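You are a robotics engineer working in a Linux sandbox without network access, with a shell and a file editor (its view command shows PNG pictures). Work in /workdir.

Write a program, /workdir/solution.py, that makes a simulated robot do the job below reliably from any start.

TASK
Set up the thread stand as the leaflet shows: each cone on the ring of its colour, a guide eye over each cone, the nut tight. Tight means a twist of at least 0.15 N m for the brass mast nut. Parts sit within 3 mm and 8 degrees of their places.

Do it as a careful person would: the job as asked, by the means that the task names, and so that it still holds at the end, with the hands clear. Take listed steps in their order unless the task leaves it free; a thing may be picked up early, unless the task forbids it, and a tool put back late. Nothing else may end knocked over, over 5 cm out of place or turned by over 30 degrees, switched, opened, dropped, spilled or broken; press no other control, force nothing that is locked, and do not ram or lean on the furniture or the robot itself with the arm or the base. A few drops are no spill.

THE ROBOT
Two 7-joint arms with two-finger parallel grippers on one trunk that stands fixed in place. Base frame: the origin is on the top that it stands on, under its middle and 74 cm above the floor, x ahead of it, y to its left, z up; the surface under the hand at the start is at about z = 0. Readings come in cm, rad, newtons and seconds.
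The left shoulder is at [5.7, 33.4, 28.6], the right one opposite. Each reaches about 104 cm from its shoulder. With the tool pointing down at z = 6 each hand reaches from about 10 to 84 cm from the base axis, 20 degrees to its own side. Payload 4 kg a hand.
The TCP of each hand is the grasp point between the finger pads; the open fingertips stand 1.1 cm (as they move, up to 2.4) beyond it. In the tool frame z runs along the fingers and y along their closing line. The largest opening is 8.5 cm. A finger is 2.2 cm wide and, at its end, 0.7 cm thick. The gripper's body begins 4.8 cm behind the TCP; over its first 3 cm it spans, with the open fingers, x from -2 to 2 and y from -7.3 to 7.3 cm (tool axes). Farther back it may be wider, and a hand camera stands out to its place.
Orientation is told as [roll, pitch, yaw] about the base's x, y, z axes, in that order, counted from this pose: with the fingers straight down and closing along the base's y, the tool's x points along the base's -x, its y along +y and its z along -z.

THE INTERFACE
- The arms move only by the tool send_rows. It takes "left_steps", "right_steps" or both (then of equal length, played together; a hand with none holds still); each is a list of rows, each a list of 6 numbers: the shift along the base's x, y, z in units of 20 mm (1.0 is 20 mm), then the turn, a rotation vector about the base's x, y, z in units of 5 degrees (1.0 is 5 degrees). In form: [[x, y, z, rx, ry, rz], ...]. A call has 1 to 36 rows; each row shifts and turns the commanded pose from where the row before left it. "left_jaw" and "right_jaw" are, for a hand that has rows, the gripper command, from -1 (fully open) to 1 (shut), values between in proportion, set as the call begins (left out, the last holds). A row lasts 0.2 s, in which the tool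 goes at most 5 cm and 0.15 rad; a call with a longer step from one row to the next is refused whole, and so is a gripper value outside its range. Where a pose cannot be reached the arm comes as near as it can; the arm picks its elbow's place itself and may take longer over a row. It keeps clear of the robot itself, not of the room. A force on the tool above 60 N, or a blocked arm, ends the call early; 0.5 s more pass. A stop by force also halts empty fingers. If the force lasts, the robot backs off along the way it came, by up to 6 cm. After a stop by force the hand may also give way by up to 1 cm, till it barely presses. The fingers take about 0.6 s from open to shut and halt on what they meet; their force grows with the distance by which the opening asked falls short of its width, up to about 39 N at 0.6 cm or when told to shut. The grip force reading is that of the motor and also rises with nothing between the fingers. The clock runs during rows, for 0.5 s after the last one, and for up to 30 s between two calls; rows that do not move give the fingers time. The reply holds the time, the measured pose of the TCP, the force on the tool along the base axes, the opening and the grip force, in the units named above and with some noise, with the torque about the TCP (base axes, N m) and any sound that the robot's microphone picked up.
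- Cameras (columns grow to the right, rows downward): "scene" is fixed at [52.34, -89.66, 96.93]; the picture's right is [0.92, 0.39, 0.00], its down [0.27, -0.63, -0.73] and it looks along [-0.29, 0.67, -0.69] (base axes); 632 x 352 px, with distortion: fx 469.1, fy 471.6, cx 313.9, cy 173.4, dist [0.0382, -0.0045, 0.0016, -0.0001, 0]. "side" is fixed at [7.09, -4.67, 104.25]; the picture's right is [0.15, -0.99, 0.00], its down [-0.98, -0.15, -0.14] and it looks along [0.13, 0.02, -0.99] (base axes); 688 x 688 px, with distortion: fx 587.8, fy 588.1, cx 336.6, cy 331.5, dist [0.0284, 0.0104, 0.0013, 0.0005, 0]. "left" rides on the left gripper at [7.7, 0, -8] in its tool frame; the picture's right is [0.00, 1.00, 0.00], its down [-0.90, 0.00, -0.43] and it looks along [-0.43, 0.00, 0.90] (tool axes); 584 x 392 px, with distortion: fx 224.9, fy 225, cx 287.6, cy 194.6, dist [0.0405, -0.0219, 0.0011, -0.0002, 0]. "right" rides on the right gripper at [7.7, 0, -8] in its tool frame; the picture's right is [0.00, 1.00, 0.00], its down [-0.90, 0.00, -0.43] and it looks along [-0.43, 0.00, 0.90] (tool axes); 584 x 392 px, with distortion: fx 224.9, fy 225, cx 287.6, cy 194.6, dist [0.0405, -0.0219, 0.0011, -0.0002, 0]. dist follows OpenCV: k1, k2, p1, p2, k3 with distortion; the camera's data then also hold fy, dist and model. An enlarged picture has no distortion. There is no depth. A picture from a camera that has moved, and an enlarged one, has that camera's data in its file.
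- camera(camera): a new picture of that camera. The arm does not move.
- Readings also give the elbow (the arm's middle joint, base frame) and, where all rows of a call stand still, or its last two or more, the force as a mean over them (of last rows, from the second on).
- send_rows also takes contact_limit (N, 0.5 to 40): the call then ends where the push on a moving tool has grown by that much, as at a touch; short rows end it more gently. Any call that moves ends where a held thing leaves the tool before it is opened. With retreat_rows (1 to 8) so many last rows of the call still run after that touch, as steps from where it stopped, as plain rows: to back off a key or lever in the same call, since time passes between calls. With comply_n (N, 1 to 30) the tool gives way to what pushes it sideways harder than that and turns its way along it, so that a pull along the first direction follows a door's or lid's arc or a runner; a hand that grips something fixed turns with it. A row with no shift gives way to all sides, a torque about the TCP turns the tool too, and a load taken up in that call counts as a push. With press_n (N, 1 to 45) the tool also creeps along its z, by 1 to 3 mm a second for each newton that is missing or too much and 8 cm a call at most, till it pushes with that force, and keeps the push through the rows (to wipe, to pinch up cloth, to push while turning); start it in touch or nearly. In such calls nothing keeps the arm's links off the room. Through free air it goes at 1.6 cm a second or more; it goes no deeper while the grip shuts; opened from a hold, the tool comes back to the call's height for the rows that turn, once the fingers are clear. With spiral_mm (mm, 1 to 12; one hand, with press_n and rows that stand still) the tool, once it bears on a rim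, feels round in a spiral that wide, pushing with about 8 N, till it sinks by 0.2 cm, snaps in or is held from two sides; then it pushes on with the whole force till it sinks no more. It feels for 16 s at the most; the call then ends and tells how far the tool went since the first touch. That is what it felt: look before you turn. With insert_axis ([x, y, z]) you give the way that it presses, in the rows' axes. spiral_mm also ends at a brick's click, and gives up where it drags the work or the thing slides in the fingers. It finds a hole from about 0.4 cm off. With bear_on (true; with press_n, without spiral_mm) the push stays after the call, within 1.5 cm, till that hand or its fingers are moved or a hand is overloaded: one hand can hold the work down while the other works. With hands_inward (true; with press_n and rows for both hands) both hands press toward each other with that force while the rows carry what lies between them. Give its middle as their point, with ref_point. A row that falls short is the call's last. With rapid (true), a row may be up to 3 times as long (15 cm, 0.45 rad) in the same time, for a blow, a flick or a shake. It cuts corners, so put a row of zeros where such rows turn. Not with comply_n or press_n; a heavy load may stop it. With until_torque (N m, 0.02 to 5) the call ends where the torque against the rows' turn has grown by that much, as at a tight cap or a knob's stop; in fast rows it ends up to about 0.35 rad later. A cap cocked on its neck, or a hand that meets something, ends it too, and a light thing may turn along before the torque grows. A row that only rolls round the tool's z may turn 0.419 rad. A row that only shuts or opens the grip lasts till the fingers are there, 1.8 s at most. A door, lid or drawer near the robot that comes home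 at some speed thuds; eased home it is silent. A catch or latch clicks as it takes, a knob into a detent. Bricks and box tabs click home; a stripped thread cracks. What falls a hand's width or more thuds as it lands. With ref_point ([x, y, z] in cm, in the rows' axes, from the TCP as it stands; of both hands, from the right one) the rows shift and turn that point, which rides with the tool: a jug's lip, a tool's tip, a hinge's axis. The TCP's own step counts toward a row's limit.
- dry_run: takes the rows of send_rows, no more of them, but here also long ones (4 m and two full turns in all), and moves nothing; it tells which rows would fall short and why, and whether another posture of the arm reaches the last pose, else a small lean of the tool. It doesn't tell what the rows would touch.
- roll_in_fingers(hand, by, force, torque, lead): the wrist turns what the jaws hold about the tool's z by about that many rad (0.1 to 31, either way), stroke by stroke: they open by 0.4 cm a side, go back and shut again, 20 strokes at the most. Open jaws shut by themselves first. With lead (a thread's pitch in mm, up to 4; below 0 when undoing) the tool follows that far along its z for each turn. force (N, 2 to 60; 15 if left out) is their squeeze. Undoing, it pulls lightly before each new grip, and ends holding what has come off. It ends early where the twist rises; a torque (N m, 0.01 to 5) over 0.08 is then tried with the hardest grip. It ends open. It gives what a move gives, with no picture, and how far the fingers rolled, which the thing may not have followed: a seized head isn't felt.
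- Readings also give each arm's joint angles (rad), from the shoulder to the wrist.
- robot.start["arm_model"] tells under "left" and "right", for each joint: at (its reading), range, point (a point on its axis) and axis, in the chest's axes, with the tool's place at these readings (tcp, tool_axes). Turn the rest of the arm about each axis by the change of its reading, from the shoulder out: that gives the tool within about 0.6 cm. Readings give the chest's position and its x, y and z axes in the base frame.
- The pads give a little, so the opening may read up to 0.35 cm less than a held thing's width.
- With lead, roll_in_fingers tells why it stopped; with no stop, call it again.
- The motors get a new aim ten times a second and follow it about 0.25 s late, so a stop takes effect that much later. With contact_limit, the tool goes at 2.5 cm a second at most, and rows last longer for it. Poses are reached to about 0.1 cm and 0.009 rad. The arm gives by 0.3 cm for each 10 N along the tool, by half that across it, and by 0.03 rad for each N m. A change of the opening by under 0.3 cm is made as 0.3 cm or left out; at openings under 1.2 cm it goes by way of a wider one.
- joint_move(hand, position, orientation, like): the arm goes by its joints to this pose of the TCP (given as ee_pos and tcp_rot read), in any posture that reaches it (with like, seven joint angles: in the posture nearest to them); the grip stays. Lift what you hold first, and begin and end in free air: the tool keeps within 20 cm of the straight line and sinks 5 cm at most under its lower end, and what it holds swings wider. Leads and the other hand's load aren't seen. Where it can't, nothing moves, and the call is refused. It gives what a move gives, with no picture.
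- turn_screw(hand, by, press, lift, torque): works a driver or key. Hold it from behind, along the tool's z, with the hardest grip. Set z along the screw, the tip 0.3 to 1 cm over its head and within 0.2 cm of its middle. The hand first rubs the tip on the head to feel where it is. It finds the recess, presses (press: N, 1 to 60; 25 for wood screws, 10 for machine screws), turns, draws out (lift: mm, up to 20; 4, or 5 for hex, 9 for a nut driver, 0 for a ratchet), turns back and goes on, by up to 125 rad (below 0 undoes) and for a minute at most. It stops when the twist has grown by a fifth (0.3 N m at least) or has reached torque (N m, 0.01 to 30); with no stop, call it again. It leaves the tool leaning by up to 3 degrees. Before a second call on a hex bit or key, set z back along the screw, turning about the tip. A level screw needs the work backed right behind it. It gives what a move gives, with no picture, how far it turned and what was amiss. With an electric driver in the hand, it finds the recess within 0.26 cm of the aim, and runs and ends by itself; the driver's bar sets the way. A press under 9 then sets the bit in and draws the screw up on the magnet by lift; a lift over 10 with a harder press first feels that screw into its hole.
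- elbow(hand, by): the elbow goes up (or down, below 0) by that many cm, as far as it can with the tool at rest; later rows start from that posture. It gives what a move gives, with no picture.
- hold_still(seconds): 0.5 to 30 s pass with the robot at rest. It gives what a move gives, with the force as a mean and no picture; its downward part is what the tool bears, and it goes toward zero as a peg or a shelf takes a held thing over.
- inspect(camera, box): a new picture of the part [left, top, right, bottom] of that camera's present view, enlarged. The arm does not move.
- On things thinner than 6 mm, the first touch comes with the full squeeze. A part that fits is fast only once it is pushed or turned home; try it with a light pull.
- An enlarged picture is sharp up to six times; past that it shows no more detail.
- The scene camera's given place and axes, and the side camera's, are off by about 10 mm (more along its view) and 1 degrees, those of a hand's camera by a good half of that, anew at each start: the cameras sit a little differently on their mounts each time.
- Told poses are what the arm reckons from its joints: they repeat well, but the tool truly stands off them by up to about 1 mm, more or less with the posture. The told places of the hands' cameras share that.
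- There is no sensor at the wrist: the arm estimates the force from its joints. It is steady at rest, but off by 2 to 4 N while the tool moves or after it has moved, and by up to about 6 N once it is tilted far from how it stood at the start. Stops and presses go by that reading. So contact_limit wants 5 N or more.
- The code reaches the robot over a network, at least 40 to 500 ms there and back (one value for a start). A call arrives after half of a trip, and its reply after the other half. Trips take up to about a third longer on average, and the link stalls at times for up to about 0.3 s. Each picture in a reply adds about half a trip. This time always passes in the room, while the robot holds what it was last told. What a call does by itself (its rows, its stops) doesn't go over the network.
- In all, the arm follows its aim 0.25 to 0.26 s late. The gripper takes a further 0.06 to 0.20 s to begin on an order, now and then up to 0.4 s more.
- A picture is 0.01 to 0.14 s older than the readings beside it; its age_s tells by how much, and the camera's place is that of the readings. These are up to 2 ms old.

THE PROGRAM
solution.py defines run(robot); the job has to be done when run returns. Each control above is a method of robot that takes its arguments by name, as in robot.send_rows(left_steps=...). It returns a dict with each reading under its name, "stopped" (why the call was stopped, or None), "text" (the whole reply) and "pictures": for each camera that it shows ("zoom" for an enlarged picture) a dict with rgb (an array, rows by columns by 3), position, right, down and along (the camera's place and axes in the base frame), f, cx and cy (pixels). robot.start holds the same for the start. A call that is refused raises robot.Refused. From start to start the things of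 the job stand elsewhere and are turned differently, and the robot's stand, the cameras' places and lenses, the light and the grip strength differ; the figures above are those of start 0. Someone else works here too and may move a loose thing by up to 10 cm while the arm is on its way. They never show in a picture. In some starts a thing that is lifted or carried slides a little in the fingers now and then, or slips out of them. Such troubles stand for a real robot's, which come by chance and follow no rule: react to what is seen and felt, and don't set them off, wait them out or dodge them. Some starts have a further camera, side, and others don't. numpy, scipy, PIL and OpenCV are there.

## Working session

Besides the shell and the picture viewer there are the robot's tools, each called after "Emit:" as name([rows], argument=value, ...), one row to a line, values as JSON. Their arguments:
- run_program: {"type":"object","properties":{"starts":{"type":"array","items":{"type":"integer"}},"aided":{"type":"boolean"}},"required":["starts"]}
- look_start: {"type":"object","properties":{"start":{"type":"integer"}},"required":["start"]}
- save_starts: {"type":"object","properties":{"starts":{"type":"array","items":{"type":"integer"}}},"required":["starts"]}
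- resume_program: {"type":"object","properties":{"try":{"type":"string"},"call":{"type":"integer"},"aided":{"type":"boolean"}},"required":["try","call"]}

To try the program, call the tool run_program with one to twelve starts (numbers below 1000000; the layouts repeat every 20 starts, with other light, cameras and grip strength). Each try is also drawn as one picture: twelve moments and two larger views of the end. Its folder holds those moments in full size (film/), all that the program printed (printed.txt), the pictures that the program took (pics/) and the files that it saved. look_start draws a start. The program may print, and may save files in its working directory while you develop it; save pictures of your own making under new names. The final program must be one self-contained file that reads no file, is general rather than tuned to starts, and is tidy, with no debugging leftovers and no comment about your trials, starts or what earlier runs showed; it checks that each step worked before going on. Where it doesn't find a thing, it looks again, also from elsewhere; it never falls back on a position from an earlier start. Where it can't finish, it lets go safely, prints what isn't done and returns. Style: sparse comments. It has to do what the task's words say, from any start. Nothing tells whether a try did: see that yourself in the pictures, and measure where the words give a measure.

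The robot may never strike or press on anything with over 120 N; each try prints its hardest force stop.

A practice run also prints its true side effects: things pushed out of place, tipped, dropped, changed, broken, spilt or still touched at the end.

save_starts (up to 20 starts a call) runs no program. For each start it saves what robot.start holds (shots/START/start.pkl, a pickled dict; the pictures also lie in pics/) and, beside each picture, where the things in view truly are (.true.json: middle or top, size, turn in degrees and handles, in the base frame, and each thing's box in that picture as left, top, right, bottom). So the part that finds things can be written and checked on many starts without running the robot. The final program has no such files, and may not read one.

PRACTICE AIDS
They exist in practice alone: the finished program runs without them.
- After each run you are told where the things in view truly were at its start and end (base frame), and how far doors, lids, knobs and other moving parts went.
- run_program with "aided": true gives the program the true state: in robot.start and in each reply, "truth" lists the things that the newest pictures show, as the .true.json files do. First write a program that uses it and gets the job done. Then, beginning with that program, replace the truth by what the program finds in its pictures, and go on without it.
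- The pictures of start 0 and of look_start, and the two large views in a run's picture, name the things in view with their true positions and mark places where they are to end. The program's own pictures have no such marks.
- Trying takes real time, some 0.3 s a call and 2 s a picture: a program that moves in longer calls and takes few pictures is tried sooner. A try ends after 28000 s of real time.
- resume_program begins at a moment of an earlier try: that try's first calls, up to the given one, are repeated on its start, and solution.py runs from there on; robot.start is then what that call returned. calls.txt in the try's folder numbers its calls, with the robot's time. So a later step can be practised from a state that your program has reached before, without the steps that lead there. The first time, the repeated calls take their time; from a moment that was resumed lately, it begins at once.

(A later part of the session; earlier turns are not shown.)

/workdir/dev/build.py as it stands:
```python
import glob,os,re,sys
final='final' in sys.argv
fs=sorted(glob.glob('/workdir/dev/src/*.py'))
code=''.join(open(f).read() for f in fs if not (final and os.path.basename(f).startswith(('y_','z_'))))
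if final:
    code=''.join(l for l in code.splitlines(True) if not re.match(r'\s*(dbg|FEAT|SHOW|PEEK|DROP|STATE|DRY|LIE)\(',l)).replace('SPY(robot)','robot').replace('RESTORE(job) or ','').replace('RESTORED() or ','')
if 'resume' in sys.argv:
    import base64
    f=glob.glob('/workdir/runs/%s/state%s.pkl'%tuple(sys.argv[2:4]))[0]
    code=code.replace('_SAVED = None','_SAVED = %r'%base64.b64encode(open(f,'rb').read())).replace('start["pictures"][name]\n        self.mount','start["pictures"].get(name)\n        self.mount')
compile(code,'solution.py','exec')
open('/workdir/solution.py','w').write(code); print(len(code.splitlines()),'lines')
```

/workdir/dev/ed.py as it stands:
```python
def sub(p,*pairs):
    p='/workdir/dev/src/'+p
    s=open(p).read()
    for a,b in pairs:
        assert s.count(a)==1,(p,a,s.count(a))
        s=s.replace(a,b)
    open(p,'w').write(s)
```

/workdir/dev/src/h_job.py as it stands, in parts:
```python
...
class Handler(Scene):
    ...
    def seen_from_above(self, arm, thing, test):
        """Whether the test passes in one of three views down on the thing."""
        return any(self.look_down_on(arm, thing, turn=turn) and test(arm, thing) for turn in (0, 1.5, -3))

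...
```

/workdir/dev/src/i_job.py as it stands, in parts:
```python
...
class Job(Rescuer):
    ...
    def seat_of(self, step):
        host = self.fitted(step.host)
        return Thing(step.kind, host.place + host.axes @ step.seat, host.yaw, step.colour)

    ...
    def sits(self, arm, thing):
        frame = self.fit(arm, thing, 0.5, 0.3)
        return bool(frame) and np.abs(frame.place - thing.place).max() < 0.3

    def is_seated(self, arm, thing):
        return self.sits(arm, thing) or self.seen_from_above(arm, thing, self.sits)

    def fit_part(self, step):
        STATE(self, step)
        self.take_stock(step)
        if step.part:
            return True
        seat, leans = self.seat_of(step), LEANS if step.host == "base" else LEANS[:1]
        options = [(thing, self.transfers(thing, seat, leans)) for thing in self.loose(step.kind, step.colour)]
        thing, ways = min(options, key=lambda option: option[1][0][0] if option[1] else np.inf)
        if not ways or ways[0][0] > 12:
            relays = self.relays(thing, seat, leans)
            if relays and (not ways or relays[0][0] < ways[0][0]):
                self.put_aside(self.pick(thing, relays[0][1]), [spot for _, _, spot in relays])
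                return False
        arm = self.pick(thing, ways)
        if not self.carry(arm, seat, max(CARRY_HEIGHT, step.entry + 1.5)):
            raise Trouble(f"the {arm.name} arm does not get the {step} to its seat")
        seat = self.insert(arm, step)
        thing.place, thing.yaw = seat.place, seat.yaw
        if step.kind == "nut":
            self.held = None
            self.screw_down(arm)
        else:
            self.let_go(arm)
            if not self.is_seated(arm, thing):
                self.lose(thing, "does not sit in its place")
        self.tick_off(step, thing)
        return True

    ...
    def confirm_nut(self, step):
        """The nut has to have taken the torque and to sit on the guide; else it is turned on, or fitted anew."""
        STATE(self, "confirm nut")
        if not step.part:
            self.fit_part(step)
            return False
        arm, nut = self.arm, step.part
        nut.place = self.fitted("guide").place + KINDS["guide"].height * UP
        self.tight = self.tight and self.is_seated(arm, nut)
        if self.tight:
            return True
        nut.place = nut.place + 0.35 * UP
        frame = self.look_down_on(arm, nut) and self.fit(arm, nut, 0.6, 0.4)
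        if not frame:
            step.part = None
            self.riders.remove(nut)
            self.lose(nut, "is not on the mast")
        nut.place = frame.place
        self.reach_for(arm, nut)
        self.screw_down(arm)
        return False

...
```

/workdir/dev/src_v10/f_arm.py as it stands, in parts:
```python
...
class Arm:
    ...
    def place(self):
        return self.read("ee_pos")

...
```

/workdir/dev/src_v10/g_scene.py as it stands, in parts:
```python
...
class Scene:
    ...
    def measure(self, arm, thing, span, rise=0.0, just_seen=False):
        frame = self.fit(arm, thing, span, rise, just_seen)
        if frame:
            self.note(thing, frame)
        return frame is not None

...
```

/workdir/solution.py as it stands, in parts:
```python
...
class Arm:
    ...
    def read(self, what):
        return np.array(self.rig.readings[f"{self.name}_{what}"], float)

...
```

```bash
cd /workdir/dev; python3 - <<'E'
from ed import sub
sub('i_job.py',('''    def is_seated(self, arm, thing):
        return self.sits(arm, thing) or self.seen_from_above(arm, thing, self.sits)
''','''    def is_seated(self, arm, step, thing):
        if self.sits(arm, thing) or self.seen_from_above(arm, thing, self.sits):
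            return True
        # The base may have been nudged, and the part with it.
        if not self.measure(arm, self.base, 1.5):
            return False
        thing.place = np.r_[self.seat_of(step).place[:2], thing.place[2]]
        return self.sits(arm, thing)
'''),('if not self.is_seated(arm, thing):','if not self.is_seated(arm, step, thing):'),
('self.tight and self.is_seated(arm, nut)','self.tight and self.is_seated(arm, step, nut)'))
E
grep -n "is_seated" src/*.py; ls ../runs | tail -30; grep -n "does not sit" -B14 -A6 ../runs/039*449*/printed.txt | cut -c1-200 | head -60
```

```text
src/i_job.py:178:    def is_seated(self, arm, step, thing):
src/i_job.py:210:            if not self.is_seated(arm, step, thing):
src/i_job.py:246:        self.tight = self.tight and self.is_seated(arm, step, nut)
033_start415
033_start417
034_start415
035_start415
036_start415
037_start415
038_start426
038_start427
038_start428
038_start429
038_start430
038_start431
038_start432
038_start433
038_start434
038_start435
038_start436
038_start437
039_start438
039_start439
039_start440
039_start441
039_start442
039_start443
039_start444
039_start445
039_start446
039_start447
039_start448
039_start449
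1-Trying again: the holder is not where it was.
2:Trying again: the cone does not sit in its place.
3-Trying again: the red cone had fallen.
4-The thread stand is set up.
```

```bash
cd /workdir; cat dev/src/y_dbg.py | head -110; ls runs/039*449* | head -40
```

```text
import pickle, time, builtins, traceback
_LOG = open("dbg.txt", "w")
_ST = dict(truth=[], n=0, calls=0, t0=time.time())
def dbg(*a):
    builtins.print(*[np.array2string(np.asarray(x, float), precision=2, suppress_small=True, separator=",", max_line_width=999).replace(" ", "") if isinstance(x, np.ndarray) else x for x in a], file=_LOG, flush=True)
KEEP = False
def FEAT(*a): pass
def DRY(arm, reply):
    if "fall short" in reply["text"]: dbg("    dry", arm.name, reply["text"][reply["text"].find("("):][:120])
def SPY(robot):
    class Rec:
        Refused = robot.Refused; start = robot.start
        def __getattr__(s, k):
            def f(**kw):
                _ST["calls"] += 1
                r = getattr(robot, k)(**kw)
                if r.get("truth") and r.get("pictures"): _ST["truth"] = r["truth"]; _watch(r)
                _ST["last"] = r
                return r
            return f
    _ST["truth"] = _ST["first"] = robot.start.get("truth") or []
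    _ST["known"] = [(t["name"], t["centre"]) for t in _ST["first"]]
    return Rec()
def _watch(r):
    for t in r["truth"]:
        c = np.array(t["centre"])
        if any(t["name"].endswith(v) for v in _NAMES.values()) and not any(n == t["name"] and np.linalg.norm(c - p) < 0.5 for n, p in _ST["known"]):
            if c[2] - t["size"][2] / 2 < 1.0 or t["tilt"] > 8: dbg("TRUTH new place", t["name"], c, "tilt", t["tilt"], "yaw", t["yaw"], "c%d" % _ST["calls"])
            _ST["known"].append((t["name"], c))
def FINAL(job): return ""
_NAMES = {'washer': 'felt washer', 'holder': 'cone holder', 'cone': 'thread cone', 'guide': 'thread guide', 'nut': 'brass mast nut', 'block': 'mast block', 'base': 'stand base', 'mast': 'stand mast'}
def TRUE(thing, frame):
    tag = "#%d c%d" % (_ST["n"], _ST["calls"])
    ts = [t for t in _ST["truth"] if t["name"].endswith(_NAMES[thing.kind])]
    if not ts: return tag
    mid = frame.points(np.array([[0, 0, {"base": 2.7}.get(thing.kind, KINDS[thing.kind].height / 2)]]))[0]
    t = min(ts, key=lambda t: np.linalg.norm(mid - t["centre"]))
    return tag + " true-err " + str(np.round(mid - t["centre"], 2).tolist()) + (" %.1f" % np.degrees(wrap(frame.yaw - np.radians(t["yaw"] + 90), KINDS[thing.kind].period)) if KINDS[thing.kind].period else "")
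def TRUE_LEAFLET(l):
    ts = [t for t in _ST["first"] + _ST["truth"] if t["name"] == "leaflet"]
    if not ts: return ""
    t = min(ts, key=lambda t: apart(t["centre"], l)); yaw = np.radians(t["yaw"] + 90); c = np.array(t["centre"]) - 9.65 * heading(yaw)
    return "true-err " + str(np.round(np.array(l) - [c[0], c[1], yaw], 2).tolist())
def SHOW(views, visible, fitted, edges):
    _ST["n"] += 1
    pickle.dump(dict(views=[dict({k: x for k, x in vars(v).items() if k != "rgb"}, png=cv2.imencode(".png", v.rgb.round().astype(np.uint8))[1]) for v in views], place=fitted.place, axes=fitted.axes, rows=visible, match=fitted.match), open("fit%03d.pkl" % _ST["n"], "wb")) if KEEP else None
    for i, (v, rows, (pts, px, n)) in enumerate(zip(views, visible, edges)):
        im = v.rgb.clip(0, 255).astype(np.uint8).copy()
        for u in v.project(fitted.points(rows[:, :3])): cv2.circle(im, tuple(np.round(u * 16).astype(int)), 18, (0, 120, 255), -1, cv2.LINE_AA, 4)
        uv = v.project(fitted.points(pts))
        for u, r in zip(uv, ((uv - px) * n).sum(1)): cv2.circle(im, tuple(np.round(u * 16).astype(int)), 20, (0, 255, 0) if abs(r) < 1.2 else (255, 0, 0), -1, cv2.LINE_AA, 4)
        cv2.imwrite("fit%03d%s.jpg" % (_ST["n"], "abc"[i]), im[:, :, ::-1])
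def PEEK(job, arm, tag):
    _ST["n"] += 1
    v = arm.look_at(arm.place + 2 * arm.axes[:, 2], 5)
    cv2.imwrite("fit%03da.jpg" % _ST["n"], v.rgb.clip(0, 255).astype(np.uint8)[:, :, ::-1])
    dbg("  peek", tag, "#%d c%d" % (_ST["n"], _ST["calls"]), [(t["name"][-6:], t["centre"], t["yaw"]) for t in _ST["truth"] if apart(t["centre"], arm.place) < 3])
def DROP(job, arm, thing):
    dbg("DROP", thing.kind, arm.place, _ST["last"]["text"][-300:])
    for k in range(2):
        _ST["n"] += 1
        v = arm.picture() if k == 0 else View(job.rig.call("camera", camera="scene")["pictures"]["scene"])
        cv2.imwrite("fit%03da.jpg" % _ST["n"], v.rgb.clip(0, 255).astype(np.uint8)[:, :, ::-1]); dbg("  picture #%d" % _ST["n"])

def _pack(v): return dict({k: x for k, x in vars(v).items() if k != "rgb"}, png=cv2.imencode(".png", v.rgb.round().clip(0, 255).astype(np.uint8))[1])
def LIE(job, step, place, overview, views, found):
    _ST["n"] += 1
    ts = [t for t in _ST["truth"] if t["name"].endswith(_NAMES[step.kind]) and t["name"].startswith(step.colour)]
    t = min(ts, key=lambda t: apart(t["centre"], place)) if ts else None
    lie, score = found[0] if found else (np.r_[place, 0, 0, 1], 0)
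    dbg("  LIE", str(step), lie[:3], "tilt %.0f az %.0f score %.2f views %d" % (np.degrees(np.arccos(lie[5])), np.degrees(np.arctan2(lie[4], lie[3])), score, len(views)), "#%d c%d" % (_ST["n"], _ST["calls"]),
        *(("true-err", lie[:3] - t["centre"], "tilt", t["tilt"]) if t else ()))
    pickle.dump(dict(kind=step.kind, colour=step.colour, place=place, full=_pack(overview), near=[_pack(v) for v in views], true=t, truth=_ST["truth"], things=[_plain(t) for t in job.things], leaflets=job.leaflets, lie=lie, score=score), open("lie%03d.pkl" % _ST["n"], "wb"))
    ims = []
    for v in views:
        im = v.rgb.clip(0, 255).astype(np.uint8).copy()
        for j, u in enumerate(v.project(body_points(step.kind, lie))): cv2.circle(im, tuple(np.round(u * 16).astype(int)), 24, (0, 255, 0) if j < 20 else (255, 0, 255), -1, cv2.LINE_AA, 4)
        ims.append(cv2.resize(im, (292, 196)))
    if ims: cv2.imwrite("fit%03da.jpg" % _ST["n"], np.hstack(ims)[:, :, ::-1])
_SAVED = None
def _plain(t): return None if t is None else dict(vars(t))
def STATE(job, step):
    dbg("STEP", str(step), job.rig.readings["t"], "c%d" % _ST["calls"], "real %.0f" % (time.time() - _ST["t0"]))
    idx = lambda t: job.things.index(t) if t in job.things else None
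    pickle.dump(dict(things=[_plain(t) for t in job.things], base=idx(job.base), parts=[(idx(s.part), s.colour) for s in job.steps], leaflets=job.leaflets, extra={k: getattr(job, k) for k in ("way_out", "scanned", "vacated", "last_seen", "lost_at", "tight", "base_in_doubt")}, arm=job.arm.name, calls=_ST["calls"],
                     arms=[(a.mount, a.calibrated, a.aim, a.aim_axes, a in job.resting, {k: v for k, v in a.lens.items() if k != "rgb"}) for a in job.arms]), open("state%d.pkl" % _ST["calls"], "wb"))
def RESTORED(): return bool(_SAVED)
def RESTORE(job):
    if not _SAVED: return False
    import base64
    d = pickle.loads(base64.b64decode(_SAVED))
    job.things = [Thing(**t) for t in d["things"]]; job.base = job.things[d["base"]]; job.leaflets = d["leaflets"]; _ST["calls"] = d["calls"]
    for s, (i, c) in zip(job.steps, d["parts"]): s.part, s.colour = None if i is None else job.things[i], c
    for a, (m, c, aim, ax, r, lens) in zip(job.arms, d["arms"]):
        a.mount, a.calibrated, a.aim, a.aim_axes, a.lens = m, c, aim, ax, dict(lens, rgb=np.zeros((392, 584, 3)))
        if aim is None: a.aim, a.aim_axes = a.place, a.axes
        if r: job.resting.add(a)
        if a.name == d["arm"]: job.arm = a
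    vars(job).update(d["extra"]); job.riders = [s.part for s in job.steps if s.part]
    return True
calls.txt
dbg.txt
film
film.png
fit001a.jpg
fit002a.jpg
fit003a.jpg
fit004a.jpg
fit005a.jpg
fit006a.jpg
fit007a.jpg
fit008a.jpg
fit009a.jpg
fit010a.jpg
fit011a.jpg
fit012a.jpg
fit013a.jpg
fit014a.jpg
fit015a.jpg
fit016a.jpg
fit017a.jpg
fit018a.jpg
fit019a.jpg
fit020a.jpg
fit021a.jpg
fit022a.jpg
fit023a.jpg
fit024a.jpg
fit025a.jpg
fit026a.jpg
fit027a.jpg
fit028a.jpg
fit029a.jpg
fit030a.jpg
fit031a.jpg
fit032a.jpg
fit033a.jpg
fit034a.jpg
fit035a.jpg
fit036a.jpg
```

```bash
cd /workdir; grep -n "does not sit" -B32 -A12 runs/039_start449/dbg.txt | cut -c1-180
```

```text
241-  fit cone red [47.15,-15.2,-0.03] yaw 0.000 match 1.00 #84 c243
242-    move left [47.15,-15.2,21.65,2.23,0.] miss [-0.01,0.05,-0.05] [-0.42,2.2,-3.29] F [1.1,-0.5,0.] sag 0 E [28.,10.,56.] j [0.09,1.47] o 6.4  
243-    move left [47.15,-15.2,13.65,2.23,0.] miss [-0.02,0.03,-0.06] [-0.42,2.2,-3.29] F [1.2,0.2,0.4] sag 0 E [29.,9.,54.] j [0.09,1.26] o 6.4  
244-  fit cone red [47.13,-15.21,-0.] yaw 0.000 match 0.99 #85 c246
245-    move left [47.13,-15.21,8.15,2.23,0.] miss [-0.04,0.02,-0.04] [-0.42,2.2,-3.29] F [1.8,0.2,1.1] sag 0 E [30.,8.,52.] j [0.1,1.15] o 6.4  
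246-    move left [47.13,-15.21,8.14,2.22,-0.] miss [-0.05,0.01,-0.] [-1.19,2.87,-2.63] F [0.9,0.1,0.6] sag 0 E [30.,8.,52.] j [0.1,1.15] o 4.61  
247-  gripped 4.61 29.
248-    move left [47.12,-15.21,12.65,2.22,-0.] miss [0.01,0.01,-0.] [-0.71,1.98,-2.11] F [1.1,0.1,-2.9] sag 0 E [30.,9.,54.] j [0.09,1.24] o 4.61  
249-  hold cone [-0.02,-0.,-0.02] [-3.26,-0.2,0.] sq 4.80 match 0.84 #86 c250
250-  hold cone [-0.02,-0.,-0.02] [-3.26,-0.2,-0.02] sq 4.80 match 0.84 #87 c250
251-    let down [4.5,7.5,10.5,13.5,15.5,15.5,15.5,15.5,15.5,14.5,11.5,8.5,7.1]
252-    move left [29.11,-1.05,15.26,2.16,-0.] miss [-0.08,0.02,-0.1] [2.14,-4.59,3.81] F [1.1,-1.3,0.5] sag 0 E [18.,20.,67.] j [0.1,0.85] o 4.61  
253-  fit base  [31.6,-5.91,-0.03] yaw -0.063 match 0.99 #88 c253
254-  hold cone [0.04,0.03,0.06] [0.67,-0.14,-0.] sq 4.80 match 0.72 #89 c254
255-  hold cone [-0.02,0.04,0.37] [1.83,-23.19,0.03] sq 4.80 match 0.47 #90 c254
256-    move left [29.15,-1.07,15.24,2.16,-0.] miss [-0.05,-0.03,-0.04] [3.91,-3.39,3.04] F [0.4,-1.2,-0.1] sag 0 E [18.,20.,67.] j [0.1,0.86] o 4.61  
257-    move left [29.15,-1.07,14.66,2.16,-0.] miss [0.05,-0.,-0.01] [2.25,-4.51,3.04] F [0.2,-0.4,-0.3] sag 0 E [18.,20.,66.] j [0.11,0.84] o 4.61  
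258-  fit base  [31.64,-5.94,-0.02] yaw -0.063 match 1.00 #91 c257
259-  hold cone [-0.03,0.,-0.06] [0.72,0.18,0.] sq 4.80 match 0.72 #92 c258
260-  hold cone [-0.09,0.01,0.25] [1.43,-22.22,0.02] sq 4.80 match 0.45 #93 c258
261-    move left [29.18,-1.07,14.13,2.16,-0.] miss [0.01,-0.02,0.05] [-4.03,0.9,2.44] F [0.4,-0.7,-0.3] sag 0 E [19.,20.,66.] j [0.1,0.82] o 4.61  
262-    move left [29.18,-1.07,10.03,2.16,-0.] miss [0.03,-0.01,0.32] [-3.47,0.07,2.44] F [-0.3,-0.1,5.2] sag 0 E [20.,18.,65.] j [0.12,0.71] o 4.61  
263-  inserted: short 0.02 F [-0.3,-0.1,5.2]
264-    move left [29.18,-1.07,10.09,2.16,-0.] miss [0.04,0.02,-0.03] [-2.71,-1.83,1.95] F [0.9,-0.8,0.2] sag 0 E [20.,17.,65.] j [0.13,0.7] o 6.0  
265-    move left [29.19,-1.06,21.66,2.16,0.] miss [0.01,0.04,-0.01] [-2.17,-1.47,1.56] F [1.4,0.,-2.] sag 0 E [16.,23.,68.] j [0.08,1.04] o 6.0  
266-  fit cone red [28.82,-1.37,2.2] yaw -0.063 match 0.94 #94 c263
267-    move left [24.55,5.01,20.68,2.23,0.] miss [-0.01,0.04,0.03] [-1.22,1.58,4.71] F [0.4,0.7,0.4] sag 0 E [12.,27.,70.] j [0.05,0.95] o 6.0  
268-  fit cone red [28.85,-1.39,2.19] yaw -0.063 match 1.00 #95 c266
269-    move left [22.12,-4.05,20.69,3.53,0.] miss [-0.02,-0.01,-0.04] [1.08,2.61,-0.11] F [1.5,0.7,-0.3] sag 0 E [12.,21.,68.] j [0.,1.01] o 6.0  
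270-  fit cone red [28.91,-1.42,2.17] yaw -0.063 match 1.00 #96 c269
271-    move left [33.92,5.01,20.68,0.92,0.] miss [0.02,0.05,-0.01] [-1.22,-1.59,-1.3] F [-0.8,-1.7,-1.1] sag 0 E [20.,28.,68.] j [0.2,1.01] o 6.0  
272-  fit cone red [28.85,-1.31,2.19] yaw -0.063 match 1.00 #97 c272
273:TROUBLE the cone does not sit in its place
274-STEP red cone 369.3 c272 real 444
275-    move left [29.66,-0.55,28.,0.92,0.] miss [-0.,-0.01,-0.03] [0.37,-2.8,-0.04] F [1.8,0.3,-0.8] sag 0 E [17.,27.,69.] j [0.18,1.25] o 6.0  
276-    move left [32.06,-5.38,28.,0.92,0.] miss [0.02,-0.04,-0.07] [1.59,-1.22,-0.03] F [-0.5,1.,-0.1] sag 1 E [21.,23.,67.] j [0.23,1.32] o 6.0  
277-  fit cone red [28.88,-1.32,2.19] yaw -0.063 match 0.98 #98 c284
278-  fit cone yellow [29.14,-10.75,2.2] yaw -0.063 match 0.13 #99 c285
279-  candidate [27.84,-2.46,8.58,-0.15,-0.13,0.98] 0.49
280-    move left [28.26,-1.91,28.,0.92,0.] miss [0.04,0.02,0.03] [-4.26,-5.55,-0.02] F [1.5,-2.2,-1.7] sag 1 E [17.,26.,68.] j [0.19,1.25] o 6.0  
281-    move left [37.04,-3.6,25.58,0.92,0.] miss [0.06,-0.03,0.01] [3.05,3.96,-1.02] F [1.5,-0.4,-0.7] sag 1 E [24.,23.,66.] j [0.25,1.28] o 6.0  
282-    move left [25.83,-5.08,24.58,0.92,0.] miss [-0.02,-0.01,-0.] [4.63,2.75,-0.81] F [1.1,-1.9,0.9] sag 1 E [19.,23.,67.] j [0.23,1.19] o 6.0  
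283-    move left [24.36,6.14,25.58,0.92,0.] miss [0.03,0.04,-0.07] [-1.59,1.22,-0.65] F [1.,-1.7,0.1] sag 0 E [11.,31.,70.] j [0.08,1.11] o 6.0  
284-  LIE red cone [28.34,-1.61,5.56] tilt 1 az -173 score 0.34 views 3 #100 c297
285-  candidate [27.99,-2.26,6.42,-0.07,-0.23,0.97] 0.49
```

```bash
cd /workdir; grep -n "^STEP" runs/039_start449/dbg.txt; sed -n 255,275p runs/039_start449/calls.txt | cut -c1-150
```

```text
29:STEP washer 37.0 c44 real 65
55:STEP washer 79.8 c67 real 106
81:STEP washer 110.5 c90 real 137
117:STEP holder 170.6 c127 real 191
126:STEP holder 183.0 c134 real 203
157:STEP holder 240.8 c171 real 264
183:STEP holder 269.1 c194 real 308
209:STEP blue cone 298.2 c217 real 347
238:STEP red cone 329.3 c240 real 392
274:STEP red cone 369.3 c272 real 444
307:STEP red cone 429.7 c331 real 531
339:STEP yellow cone 465.7 c371 real 582
367:STEP mast 496.1 c394 real 625
394:STEP guide 530.2 c422 real 685
421:STEP nut 571.2 c448 real 732
444:STEP screw down 599.1 c469 real 765
452:STEP confirm nut 783.5 c476 real 1433
454:STEP square up 783.5 c477 real 1434
465:STEP square up 795.2 c487 real 1460
255 349.2 s send_rows
256 350.1 s send_rows
257 350.2 s inspect
258 350.6 s inspect
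259 351.9 s send_rows
260 355.9 s send_rows
261 357.9 s send_rows
262 359.5 s send_rows
263 359.6 s inspect
264 359.9 s dry_run
265 361.3 s send_rows
266 361.4 s inspect
267 361.7 s dry_run
268 364.3 s send_rows
269 364.4 s inspect
270 364.7 s dry_run
271 369.3 s send_rows
272 369.5 s inspect
273 369.7 s dry_run
274 371.6 s send_rows
275 371.7 s inspect
```

```bash
cd /workdir; python3 dev/build.py resume 039_start449 240
```

```text
2150 lines
```

Emit:
resume_program(try="039_start449", call=240)

```text
start 449: the program ran to its end; ended at 694 s after 144 calls; force stops 0; side effects: none; picture: runs/040_start449/film.png
truly, at the start (base frame, cm): thread stand base middle [31.6, -5.9, 2.7], turned -94.0 degrees; felt washer middle [46.0, 13.8, 0.4], turned 62.0 degrees; cone holder middle [26.8, -22.5, 1.7], turned -58.0 degrees; felt washer middle [54.3, 25.6, 0.4], turned 5.0 degrees; cone holder middle [25.3, -33.5, 1.7], turned 71.0 degrees; felt washer middle [34.1, 13.1, 0.4], turned 57.0 degrees; cone holder middle [14.9, -17.0, 1.7], turned -131.0 degrees; blue thread cone middle [33.3, 22.9, 5.0], turned 25.0 degrees; red thread cone middle [47.1, -15.2, 5.0], turned 100.0 degrees; yellow thread cone middle [35.8, -23.9, 5.0], turned 71.0 degrees; stand mast middle [47.7, -5.1, 10.1], turned -95.0 degrees; thread guide middle [36.7, -40.9, 0.8], turned -95.0 degrees; brass mast nut middle [31.2, -30.8, 0.7], turned 91.0 degrees; leaflet middle [63.1, -4.1, 13.3], turned -90.0 degrees; mast block middle [47.7, -5.1, 1.8], turned -95.0 degrees; green thread cone middle [48.0, -27.0, 5.0], turned 90.0 degrees
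truly, at the end (base frame, cm): thread stand base middle [31.6, -5.9, 2.7], turned -94.0 degrees; felt washer middle [37.0, -6.3, 1.8], turned 67.0 degrees; cone holder middle [29.2, -1.1, 3.9], turned -46.0 degrees; felt washer middle [28.6, -10.4, 1.8], turned -21.0 degrees; cone holder middle [28.6, -10.4, 3.9], turned 83.0 degrees; felt washer middle [29.2, -1.1, 1.8], turned 46.0 degrees; cone holder middle [37.0, -6.3, 3.9], turned -105.0 degrees; blue thread cone middle [37.0, -6.3, 7.2], turned 0.0 degrees; red thread cone middle [29.2, -1.1, 7.2], turned 96.0 degrees; yellow thread cone middle [28.6, -10.4, 7.2], turned 68.0 degrees; stand mast middle [31.6, -5.9, 10.7], turned -94.0 degrees; thread guide middle [31.0, -4.8, 18.2], turned 26.0 degrees; brass mast nut middle [31.6, -5.9, 19.7], turned 120.0 degrees; chest section middle [27.8, -59.5, 1.2], turned -79.0 degrees; hip section middle [37.7, -59.6, 1.2], turned -102.0 degrees; form plate middle [26.5, -72.5, 1.3], turned -84.0 degrees
truly, parts that move: light switch rocker turns from -7 (shut) to 7 (open) degrees: 7 at the start, 7 to 7 on the way, 7 at the end
The thread stand is set up.
```

```bash
cd /workdir; grep -n "STEP red cone" -A32 runs/040_start449/dbg.txt | cut -c1-150 | head -45; grep -c TROUBLE runs/040_start449/dbg.txt
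```

```text
1:STEP red cone 329.4 c240 real 275
2-pick cone [47.31,-15.25,0.] left [0.,127.5]
3-    move left [47.31,-15.25,21.65,2.23,0.] miss [0.03,0.02,-0.11] [-1.21,1.59,-3.29] F [0.8,0.5,0.3] sag 0 E [28.,10.,56.] j [0.09,1.48] o 6.4  
4-  fit cone red [47.14,-15.21,-0.04] yaw 0.000 match 0.99 #1 c243
5-    move left [47.14,-15.21,21.65,2.23,0.] miss [-0.01,0.,0.06] [-2.8,0.37,-3.3] F [1.8,-0.4,-0.3] sag 0 E [28.,10.,56.] j [0.09,1.47] o 6.4  
6-    move left [47.14,-15.21,13.65,2.23,0.] miss [-0.06,0.02,-0.06] [-1.21,1.59,-3.29] F [1.5,0.2,0.6] sag 0 E [29.,9.,54.] j [0.09,1.26] o 6.4  
7-  fit cone red [47.11,-15.22,0.01] yaw 0.000 match 0.97 #2 c246
8-    move left [47.11,-15.22,8.15,2.23,0.] miss [0.,0.08,-0.06] [-1.21,1.59,-3.29] F [1.9,0.5,1.1] sag 0 E [30.,8.,52.] j [0.1,1.14] o 6.4  
9-    move left [47.11,-15.2,8.14,2.22,-0.] miss [0.,0.06,0.02] [-0.,-0.,6.36] F [2.3,0.3,0.3] sag 0 E [30.,8.,52.] j [0.1,1.14] o 4.61  
10-  gripped 4.61 28.8
11-    move left [47.11,-15.19,12.65,2.23,-0.] miss [0.,-0.,0.01] [-1.22,1.58,5.09] F [1.1,0.2,-2.9] sag 0 E [30.,9.,54.] j [0.09,1.24] o 4.61  
12-  hold cone [-0.05,-0.09,0.] [-5.28,0.3,-0.] sq 4.80 match 0.85 #3 c250
13-  hold cone [-0.05,-0.09,0.] [-5.31,0.24,-0.] sq 4.80 match 0.85 #4 c250
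14-    let down [4.5,7.5,10.5,13.5,15.5,15.5,15.5,15.5,15.5,14.5,11.5,8.5,7.1]
15-    move left [29.1,-1.,15.26,2.16,-0.] miss [-0.07,0.01,0.] [5.28,-1.28,-1.2] F [1.1,-1.2,-0.3] sag 0 E [18.,20.,67.] j [0.1,0.86] o 4.61  
16-  fit base  [31.62,-5.94,-0.03] yaw -0.063 match 1.00 #5 c253
17-  hold cone [-0.06,0.04,-0.02] [3.23,0.53,0.] sq 4.80 match 0.72 #6 c254
18-  hold cone [-0.11,0.04,0.29] [3.35,-22.45,0.05] sq 4.80 match 0.49 #7 c254
19-    move left [29.13,-0.97,15.26,2.16,-0.] miss [0.02,0.02,-0.05] [3.74,0.1,-0.96] F [0.6,-1.3,-0.6] sag 0 E [18.,20.,67.] j [0.1,0.86] o 4.61  
20-    move left [29.13,-0.97,14.75,2.16,-0.] miss [-0.,-0.02,0.02] [4.85,-1.56,-0.96] F [0.3,-0.2,-0.6] sag 0 E [18.,20.,67.] j [0.1,0.85] o 4.61  
21-  fit base  [31.61,-5.93,-0.03] yaw -0.063 match 1.00 #8 c257
22-  hold cone [0.08,-0.01,0.04] [0.02,0.54,-0.] sq 4.80 match 0.74 #9 c258
23-  hold cone [0.02,-0.01,0.36] [0.5,-22.83,0.01] sq 4.80 match 0.48 #10 c258
24-    move left [29.15,-1.03,14.11,2.16,-0.] miss [0.,0.05,-0.07] [4.41,-1.86,-0.77] F [0.,-0.4,-0.7] sag 0 E [19.,19.,66.] j [0.11,0.83] o 4.61  
25-    move left [29.15,-1.03,10.01,2.16,-0.] miss [0.,-0.05,0.32] [3.29,-0.2,-0.76] F [0.,-0.4,1.9] sag 0 E [20.,17.,65.] j [0.13,0.72] o 4.61 stoppe
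26-  inserted: short 0.02 F [0.,-0.4,1.9]
27-    move left [29.15,-1.03,10.33,2.16,-0.] miss [0.,-0.05,-0.01] [3.29,-0.2,-0.76] F [0.4,-0.4,1.3] sag 0 E [20.,17.,65.] j [0.13,0.72] o 6.05  
28-    move left [29.15,-1.04,21.66,2.16,-0.] miss [-0.02,0.04,0.09] [1.2,-1.61,-0.61] F [1.4,0.1,-2.2] sag 0 E [16.,23.,68.] j [0.08,1.06] o 6.05  
29-  fit cone red [29.2,-1.15,2.21] yaw -0.063 match 0.93 #11 c263
30-STEP yellow cone 359.6 c263 real 313
31-pick cone [35.98,-23.92,0.] left [0.,67.5]
32-    move left [35.98,-23.92,21.65,1.18,0.] miss [0.02,-0.02,-0.05] [-0.33,4.46,3.9] F [0.5,-0.3,-0.9] sag 1 E [26.,6.,54.] j [0.29,1.52] o 6.43  
33-  fit cone yellow [35.86,-23.88,-0.01] yaw 0.000 match 0.92 #12 c266
0
```

```bash
cd /workdir; cp -r dev/src dev/src_v11; python3 dev/build.py final; md5sum solution.py
grep -nE "dbg|SPY|PEEK|STATE|RESTORE|TRUE|DROP|LIE\(|SHOW|FEAT|DRY|open\(|pickle|truth|imwrite|start ?[0-9]|trial" solution.py
echo ---comments; grep -nE "^\s*#|  # " solution.py
echo ---unused; python3 - <<'E'
import ast,re,collections
src=open('/workdir/solution.py').read(); t=ast.parse(src)
words=collections.Counter(re.findall(r'[A-Za-z_]\w*',src))
names=set()
for n in ast.walk(t):
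    if isinstance(n,(ast.FunctionDef,ast.ClassDef)): names.add(n.name)
    elif isinstance(n,ast.Name) and isinstance(n.ctx,ast.Store): names.add(n.id)
    elif isinstance(n,ast.Attribute) and isinstance(n.ctx,ast.Store): names.add(n.attr)
    elif isinstance(n,ast.alias): names.add((n.asname or n.name).split('.')[0])
print([n for n in names if words[n]<2])
for f in ast.walk(t):
    if isinstance(f,ast.FunctionDef):
        st={n.id for n in ast.walk(f) if isinstance(n,ast.Name) and isinstance(n.ctx,ast.Store)}|{a.arg for a in f.args.args}
        ld={n.id for n in ast.walk(f) if isinstance(n,ast.Name) and isinstance(n.ctx,ast.Load)}
        u=st-ld-{'_','self'}
        if u: print(f.name,u)
print(max(map(len,src.splitlines())))
E
sed -n 1,70p solution.py
```

```text
2007 lines
a579343b6a5915502f122d5fb0fb617d  solution.py
547:    def residuals(trial, edges, softness):
548:        return np.r_[soften(edge_misses(views, edges, frame.moved(trial @ basis, pivot)), softness), trial]
663:            trials = self.dice.choice(lies, 250) + self.dice.normal(size=(250, 6)) * spread * np.repeat([1, 0.45], 3)
664:            trials[:, 3:] = unit(trials[:, 3:])
665:            lies = self.unsunk(np.vstack([lies, trials, lies * [1, 1, 1, -1, -1, -1]]))
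1471:            trial = at_height(path, np.minimum(path[:, 2], z))
1472:            free &= (obstacles.clearance(trial, arm.opening, load) > 2.5) & (arm.reach_margin(trial) > 1)
1473:            heights[free] = trial[free, 2]
---comments
64:# Pictures
118:# The parts
119:#
120:# An outline has a row for each edge point: place, tangent, outward normal, facing and shade. Facing 1 shows only
121:# from the side that it faces, -1 only from behind. Shade 1 is lighter inside, -1 darker. 0 is either.
222:# Finding things from afar
448:# Fitting outlines
582:# Finding a part that has fallen
583:#
584:# A lie is its middle and its axis; its body is bounded by two rims (radius, height over the middle).
690:# Clearances
750:# Motion
878:            # Swinging round with a far leaning hand would flip the wrist.
1012:# Knowing where things are
1208:# Handling parts
1214:# Search spans and freedoms for a held part that sits as it was taken, or that has slid.
1452:        # The bright mast hardly shows against a pale ground; the opening tells that it is there.
1537:# Standing a fallen part up
1697:# The job
1846:        # Fingertips that stand out below a washer meet the disc first; it slides down the rest of its pin.
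1873:        # The base may have been nudged, and the part with it.
---unused
['__str__', 'run']
126
"""Set up the thread stand: washers, holders, cones, mast, guide and nut, in the leaflet's order.

Lengths are in cm, angles in rad. A hand's pose is (x, y, z, yaw, lean), lean being a turn about the closing line.
"""
from collections import Counter
from dataclasses import dataclass, replace
from itertools import islice, product

import cv2
import numpy as np
from scipy.optimize import least_squares
from scipy.spatial.transform import Rotation

HANDS = {"left": 1, "right": -1}
UP = np.array([0.0, 0.0, 1.0])
FINGERS_DOWN = np.diag([-1.0, 1.0, -1.0])
HAND_CAMERA = np.array([7.7, 0.0, -8.0])
THIRD = 2 * np.pi / 3
SIXTH = np.pi / 3

RING_COLOURS = ("blue", "red", "yellow")
DISC_TOP, DISC_RADIUS = 1.4, 9.4
RING_RADII = (2.2, 3.485)
PIN_CIRCLE, PIN_TOP = 5.4, 5.4
SOCKET_TOP, SOCKET_FLOOR, SOCKET_FLATS = 4.0, 1.4, 1.226
MAST_LENGTH, MAST_SHOULDER, MAST_FLATS, MAST_FOOT_IN_BLOCK = 18.65, 16.0, 1.2, 0.8
LEAFLET_WIDTH, LEAFLET_RUN, LEAFLET_HEIGHT, LEAFLET_DEPTH = 42.0, 14.2, 26.5, 19.3


class Trouble(Exception):
    """A step did not work."""


def heading(angle):
    return np.stack([np.cos(angle), np.sin(angle), np.zeros_like(angle, dtype=float)], -1)


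def wrap(angle, period=2 * np.pi):
    return (angle + period / 2) % period - period / 2


def apart(a, b):
    return float(np.hypot(a[0] - b[0], a[1] - b[1]))


def turn_matrix(vector):
    return Rotation.from_rotvec(vector).as_matrix()


def turn_between(start, end):
    return Rotation.from_matrix(end @ start.T).as_rotvec()


def tool_axes(pose):
    pose = np.asarray(pose, float)
    return Rotation.from_euler("yz", pose[..., [4, 3]]).as_matrix() @ FINGERS_DOWN


def finger_reach(opening):
    """How far the fingertips stand beyond the TCP."""
    return np.sqrt(5.68**2 - (opening / 2 - 0.55) ** 2) - 3.22


# Pictures


class View:
    """A picture and its camera; `mount` corrects the told place and axes in the camera's own frame."""

    def __init__(self, picture, mount=None):
```

```bash
cd /workdir; cat dev/src/f_arm.py
```

```text
# Motion

WRIST_BACK = 31.0
WRIST_SPAN = (25.0, 71.5)
ELBOW_REACH = 49.0
TWIST_RANGE = np.radians([8, 318])


def raised(poses, by):
    return poses + by * np.eye(5)[2]


def at_height(poses, z):
    return np.c_[poses[:, :2], z, poses[:, 3:]]


class Rig:
    """The robot with its newest readings."""

    def __init__(self, robot):
        self.robot = robot
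        self.readings = robot.start

    def call(self, control, **arguments):
        try:
            reply = getattr(self.robot, control)(**arguments)
        except self.robot.Refused as refusal:
            raise Trouble(f"{control} was refused: {refusal}") from refusal
        if "left_ee_pos" in reply:
            self.readings = reply
        return reply


class Arm:
    def __init__(self, rig, name):
        self.rig, self.name, self.side = rig, name, HANDS[name]
        start = rig.robot.start
        self.shoulder = np.add(start["chest position"], start["arm_model"][name]["point"][1])
        self.lens = start["pictures"][name]
        self.mount = np.zeros(6)
        self.calibrated = self.emptied = False
        self.aim, self.aim_axes = self.place, self.axes

    def read(self, what):
        return np.array(self.rig.readings[f"{self.name}_{what}"], float)

    @property
    def place(self):
        return self.read("ee_pos")

    @property
    def axes(self):
        return Rotation.from_euler("xyz", self.read("tcp_rot")).as_matrix() @ FINGERS_DOWN

    @property
    def opening(self):
        return float(self.read("opening"))

    @property
    def pose(self):
        """The commanded pose."""
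        yaw = np.arctan2(-self.aim_axes[0, 1], self.aim_axes[1, 1])
        lean = np.arctan2(-self.aim_axes[:, 2] @ heading(yaw), -self.aim_axes[2, 2])
        return np.r_[self.aim, yaw, lean]

    def balls(self):
        """Balls that fill the arm as it stands."""
        elbow, wrist = self.read("elbow"), self.place - WRIST_BACK * self.axes[:, 2]
        links = np.vstack([np.linspace(self.shoulder, elbow, 6)[1:], np.linspace(elbow, wrist, 5)[1:]])
        hand = np.linspace(wrist, self.place - 6 * self.axes[:, 2], 4)
        return [np.r_[point, 7.0] for point in links] + [np.r_[point, 10.0] for point in hand]

    @property
    def elbow_sag(self):
        """How far the elbow is below the highest place that it could have."""
        elbow, axis = self.read("elbow") - self.shoulder, self.place - WRIST_BACK * self.axes[:, 2] - self.shoulder
        axis /= np.linalg.norm(axis)
        out = elbow - (elbow @ axis) * axis
        return float(np.linalg.norm(out) * np.hypot(*axis[:2]) - out[2])

    def to_polar(self, poses):
        """(radius, bearing, z, twist, lean) about the shoulder; the last joint bounds the twist."""
        poses = np.asarray(poses, float)
        dx, dy = poses[..., 0] - self.shoulder[0], poses[..., 1] - self.shoulder[1]
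        bearing = np.arctan2(dy, dx)
        twist = (self.side * (poses[..., 3] - bearing) + 0.3) % (2 * np.pi) - 0.3
        return np.stack([np.hypot(dx, dy), bearing, poses[..., 2], twist, poses[..., 4]], -1)

    def from_polar(self, polar):
        radius, bearing, z, twist, lean = np.moveaxis(np.asarray(polar, float), -1, 0)
        return np.stack([self.shoulder[0] + radius * np.cos(bearing), self.shoulder[1] + radius * np.sin(bearing),
                         z, bearing + self.side * twist, lean], -1)

    def reach_margin(self, poses):
        poses = np.atleast_2d(poses)
        span = np.linalg.norm(poses[:, :3] - WRIST_BACK * tool_axes(poses)[:, :, 2] - self.shoulder, axis=1)
        return np.minimum(span - WRIST_SPAN[0], WRIST_SPAN[1] - span)

    def can_take(self, poses):
        twist = self.to_polar(np.atleast_2d(poses))[:, 3]
        return (self.reach_margin(poses) > 0) & (twist >= TWIST_RANGE[0]) & (twist <= TWIST_RANGE[1])

    def trace(self, corners):
        """Poses a row apart along a line through polar corners."""
        poses = []
        for start, end in zip(corners, corners[1:]):
            fine = self.from_polar(np.linspace(start, end, 9))
            shift = np.linalg.norm(np.diff(fine[:, :3], axis=0), axis=1).max() * 8
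            turn = np.hypot(*(fine[-1, 3:] - fine[0, 3:]))
            if shift > 0.02 or turn > 0.002:
                poses.append(self.from_polar(np.linspace(start, end, int(max(shift / 3.5, turn / 0.135)) + 2)[1:]))
        return np.vstack(poses) if poses else self.from_polar(corners[-1:])

    def routes(self, goal, obstacles, opening, load, floor):
        """Ways to the goal that rise, swing round the shoulder and come down: clear and short ones first."""
        start, end = self.to_polar(self.pose), self.to_polar(goal)
        expected = np.pi - 0.3 - self.read("joint angles")[6]
        start[3] = expected + wrap(start[3] - expected)
        ends = np.array([self.pose, goal])
        least = min(0.3, *(obstacles.clearance(ends, opening, load) - 0.2))
        wanted = min(3.0, *(obstacles.clearance(at_height(ends, np.maximum(ends[:, 2], floor)), opening, load) - 0.2))
        ranked = []
        for rise, radius, timing, slope in product((0, 4, 9, 16, 24), (None, 30, 24, 19, 38), (0.5, 0, 1), (0, 1)):
            if slope and abs(start[2] - end[2]) < 5:
                continue
            first, last = start.copy(), end.copy()
            first[2], last[2] = np.maximum([start[2], end[2]] if slope else [max(start[2], end[2])] * 2, floor) + rise
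            out, back = first.copy(), last.copy()
            # Swinging round with a far leaning hand would flip the wrist.
            for corner in (out, back):
                corner[0], corner[4] = radius or corner[0], corner[4] * (abs(corner[4]) < 0.8)
            if timing == 0.5:
                middle = [out, back]
            else:
                turned = (out if timing == 0 else back).copy()
                turned[3:] = (back if timing == 0 else out)[3:]
                middle = [out, turned, back]
            path = self.trace([start, first, *middle, last, end])
            gaps = obstacles.clearance(path, opening, load)
            short = min(self.reach_margin(path).min() - min(0, *self.reach_margin(ends)), 0)
            cost = len(path) + 60 * (wanted - gaps[path[:, 2] > floor - 0.1].min(initial=wanted)) - 40 * short + 10 * slope
            if gaps.min() > least:
                ranked.append((cost, len(ranked), path))
                if len(ranked) == 1 and cost == len(path):
                    yield ranked.pop()[2]
        yield from (path for _, _, path in sorted(ranked)[:5])

    def rows(self, poses, start=None):
        places = np.vstack([self.aim if start is None else start[:3], np.asarray(poses)[:, :3]])
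        axes = [self.aim_axes if start is None else tool_axes(start), *tool_axes(poses)]
        turns = np.degrees([turn_between(a, b) for a, b in zip(axes, axes[1:])])
        return np.hstack([np.diff(places, axis=0) / 2, turns / 5]).tolist()

    def falls_short(self, poses):
        picks = np.unique(np.linspace(0, len(poses) - 1, 36).round().astype(int))
        reply = self.rig.call("dry_run", **{f"{self.name}_steps": self.rows(poses[picks])})
        DRY(self, reply)
        return "fall short" in reply["text"]

    def follow(self, poses, opening=None, **options):
        """Send the hand through the poses; False if it was stopped or fell short."""
        poses = np.atleast_2d(poses)
        if opening is not None:
            options[f"{self.name}_jaw"] = float(np.clip(1 - opening / 4.25, -1, 1))
        for first in range(0, len(poses), 36):
            leg, origin = poses[first:first + 36], self.aim
            reply = self.rig.call("send_rows", **{f"{self.name}_steps": self.rows(leg)}, **options)
            self.aim, self.aim_axes = leg[-1, :3].copy(), tool_axes(leg[-1])
            miss, twist = self.place - self.aim, turn_between(self.aim_axes, self.axes)
            dbg("    move", self.name, leg[-1], "miss", miss, twist * 1000, "F", self.read("contact_force"), "sag %.0f" % self.elbow_sag, "E", self.read("elbow").round(), "j", self.read("joint angles")[4:6], "o", self.opening, (reply["stopped"] or "")[:200], reply.get("sound", ""))
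            self.emptied |= "left the tool" in (reply["stopped"] or "")
            if reply["stopped"] or np.linalg.norm(miss) > 0.6 or np.linalg.norm(twist) > 0.04:
                self.resync(origin if "contact_limit" in options else None)
                return False
            self.aim = self.aim + 0.2 * miss
            self.aim_axes = turn_matrix(0.2 * twist) @ self.aim_axes
        return True

    def resync(self, origin=None):
        """After a stop the commanded pose is where the tool got to, on the line from `origin` if it kept to one."""
        place = self.place
        if origin is not None and np.linalg.norm(self.aim - origin) > 0.01:
            along = (self.aim - origin) / np.linalg.norm(self.aim - origin)
            on_line = origin + along * ((place - origin) @ along)
            if np.linalg.norm(on_line - place) < 0.3 and np.linalg.norm(turn_between(self.aim_axes, self.axes)) < 0.02:
                self.aim = on_line
                return
        self.aim, self.aim_axes = place, self.axes

    def line(self, goal, step=2.5):
        start = self.pose
        change = np.array(goal, float) - start
        change[3] = wrap(change[3])
        count = int(max(np.linalg.norm(change[:3]) / step, np.hypot(*change[3:]) / 0.12)) + 1
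        return start + np.linspace(0, 1, count + 1)[1:, None] * change

    def slide(self, goal, step=2.5, **options):
        return self.follow(self.line(goal, step), **options)

    def shift_to(self, z, step=2.5, **options):
        goal = self.pose
        goal[2] = z
        return self.slide(goal, step, **options)

    def set_jaws(self, opening):
        self.emptied = False
        self.follow([self.pose] * (3 + int(abs(opening - self.opening) / 2.5)), opening)

    def feel_down(self, width, force):
        """Feel for a hole in a spiral `width` mm wide, and push into it."""
        self.rig.call("send_rows", **{f"{self.name}_steps": [[0] * 6] * 3}, press_n=force, spiral_mm=width,
                      insert_axis=[0, 0, -1])
        dbg("    spiral", self.rig.readings["text"][-300:])
        self.resync()

    def mind_elbow(self, obstacles):
        """Put the elbow up again where it has swung far out, or toward a wall."""
        if self.elbow_sag > (0.4 if obstacles.wall_gap(self.read("elbow")) < 18 else 8):
            dbg("    ELBOW wall gap %.1f sag %.1f" % (obstacles.wall_gap(self.read("elbow")), self.elbow_sag))
            self.rig.call("elbow", hand=self.name, by=self.elbow_sag + 0.5)
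            dbg("    ELBOW raised, wall gap %.1f sag now %.1f" % (obstacles.wall_gap(self.read("elbow")), self.elbow_sag), self.place - self.aim)
            self.resync()

    def follow_route(self, path, obstacles, opening):
        if obstacles.wall_gap(self.shoulder) > ELBOW_REACH:
            return self.follow(path, opening)
        for first in range(0, len(path), 2):
            if not self.follow(path[first:first + 2], opening):
                return False
            self.mind_elbow(obstacles)
        return True

    def travel(self, goal, obstacles, load=(), floor=0.0, then=None, opening=None, reshape=None):
        """Go to the goal by a clear route, reshaped if that is in reach, from which the poses `then` are in reach too."""
        self.mind_elbow(obstacles)
        width = max(self.opening, opening or 0)
        for route in islice(self.routes(np.asarray(goal, float), obstacles, width, load, floor), 3):
            for path in (reshape(route), route) if reshape else (route,):
                if not self.falls_short(path if then is None else np.vstack([path, then])):
                    return self.follow_route(path, obstacles, opening)
        return False

    def camera_pose(self, camera, yaw, lean=0.0):
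        """The pose that puts the hand's camera at a point."""
        pose = np.array([0, 0, 0, yaw, lean], float)
        pose[:3] = camera - tool_axes(pose) @ HAND_CAMERA
        return pose

    def picture(self, box=None):
        if box is None:
            return View(self.rig.call("camera", camera=self.name)["pictures"][self.name], self.mount)
        return View(self.rig.call("inspect", camera=self.name, box=[int(v) for v in box])["pictures"]["zoom"], self.mount)

    def look_at(self, points, margin):
        """An enlarged picture of the points with `margin` cm around them."""
        told = np.column_stack([[0, 1, 0], [-0.9026, 0, -0.4305], [-0.4305, 0, 0.9026]])
        right, down, along = (self.axes @ told).T
        view = View(dict(self.lens, position=self.place + self.axes @ HAND_CAMERA, right=right, down=down, along=along),
                    self.mount)
        points = np.atleast_2d(points)
        pixels, pad = view.project(points), margin * view.pixels_per_cm(points.mean(0))
        low, high = pixels.min(0) - pad, pixels.max(0) + pad
        half = view.size / 2 * np.clip(((high - low) / view.size).max(), 1 / 6, 1)
        middle = np.clip((low + high) / 2, half, view.size - half)
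        return self.picture([*np.ceil(middle - half), *np.floor(middle + half)])
```

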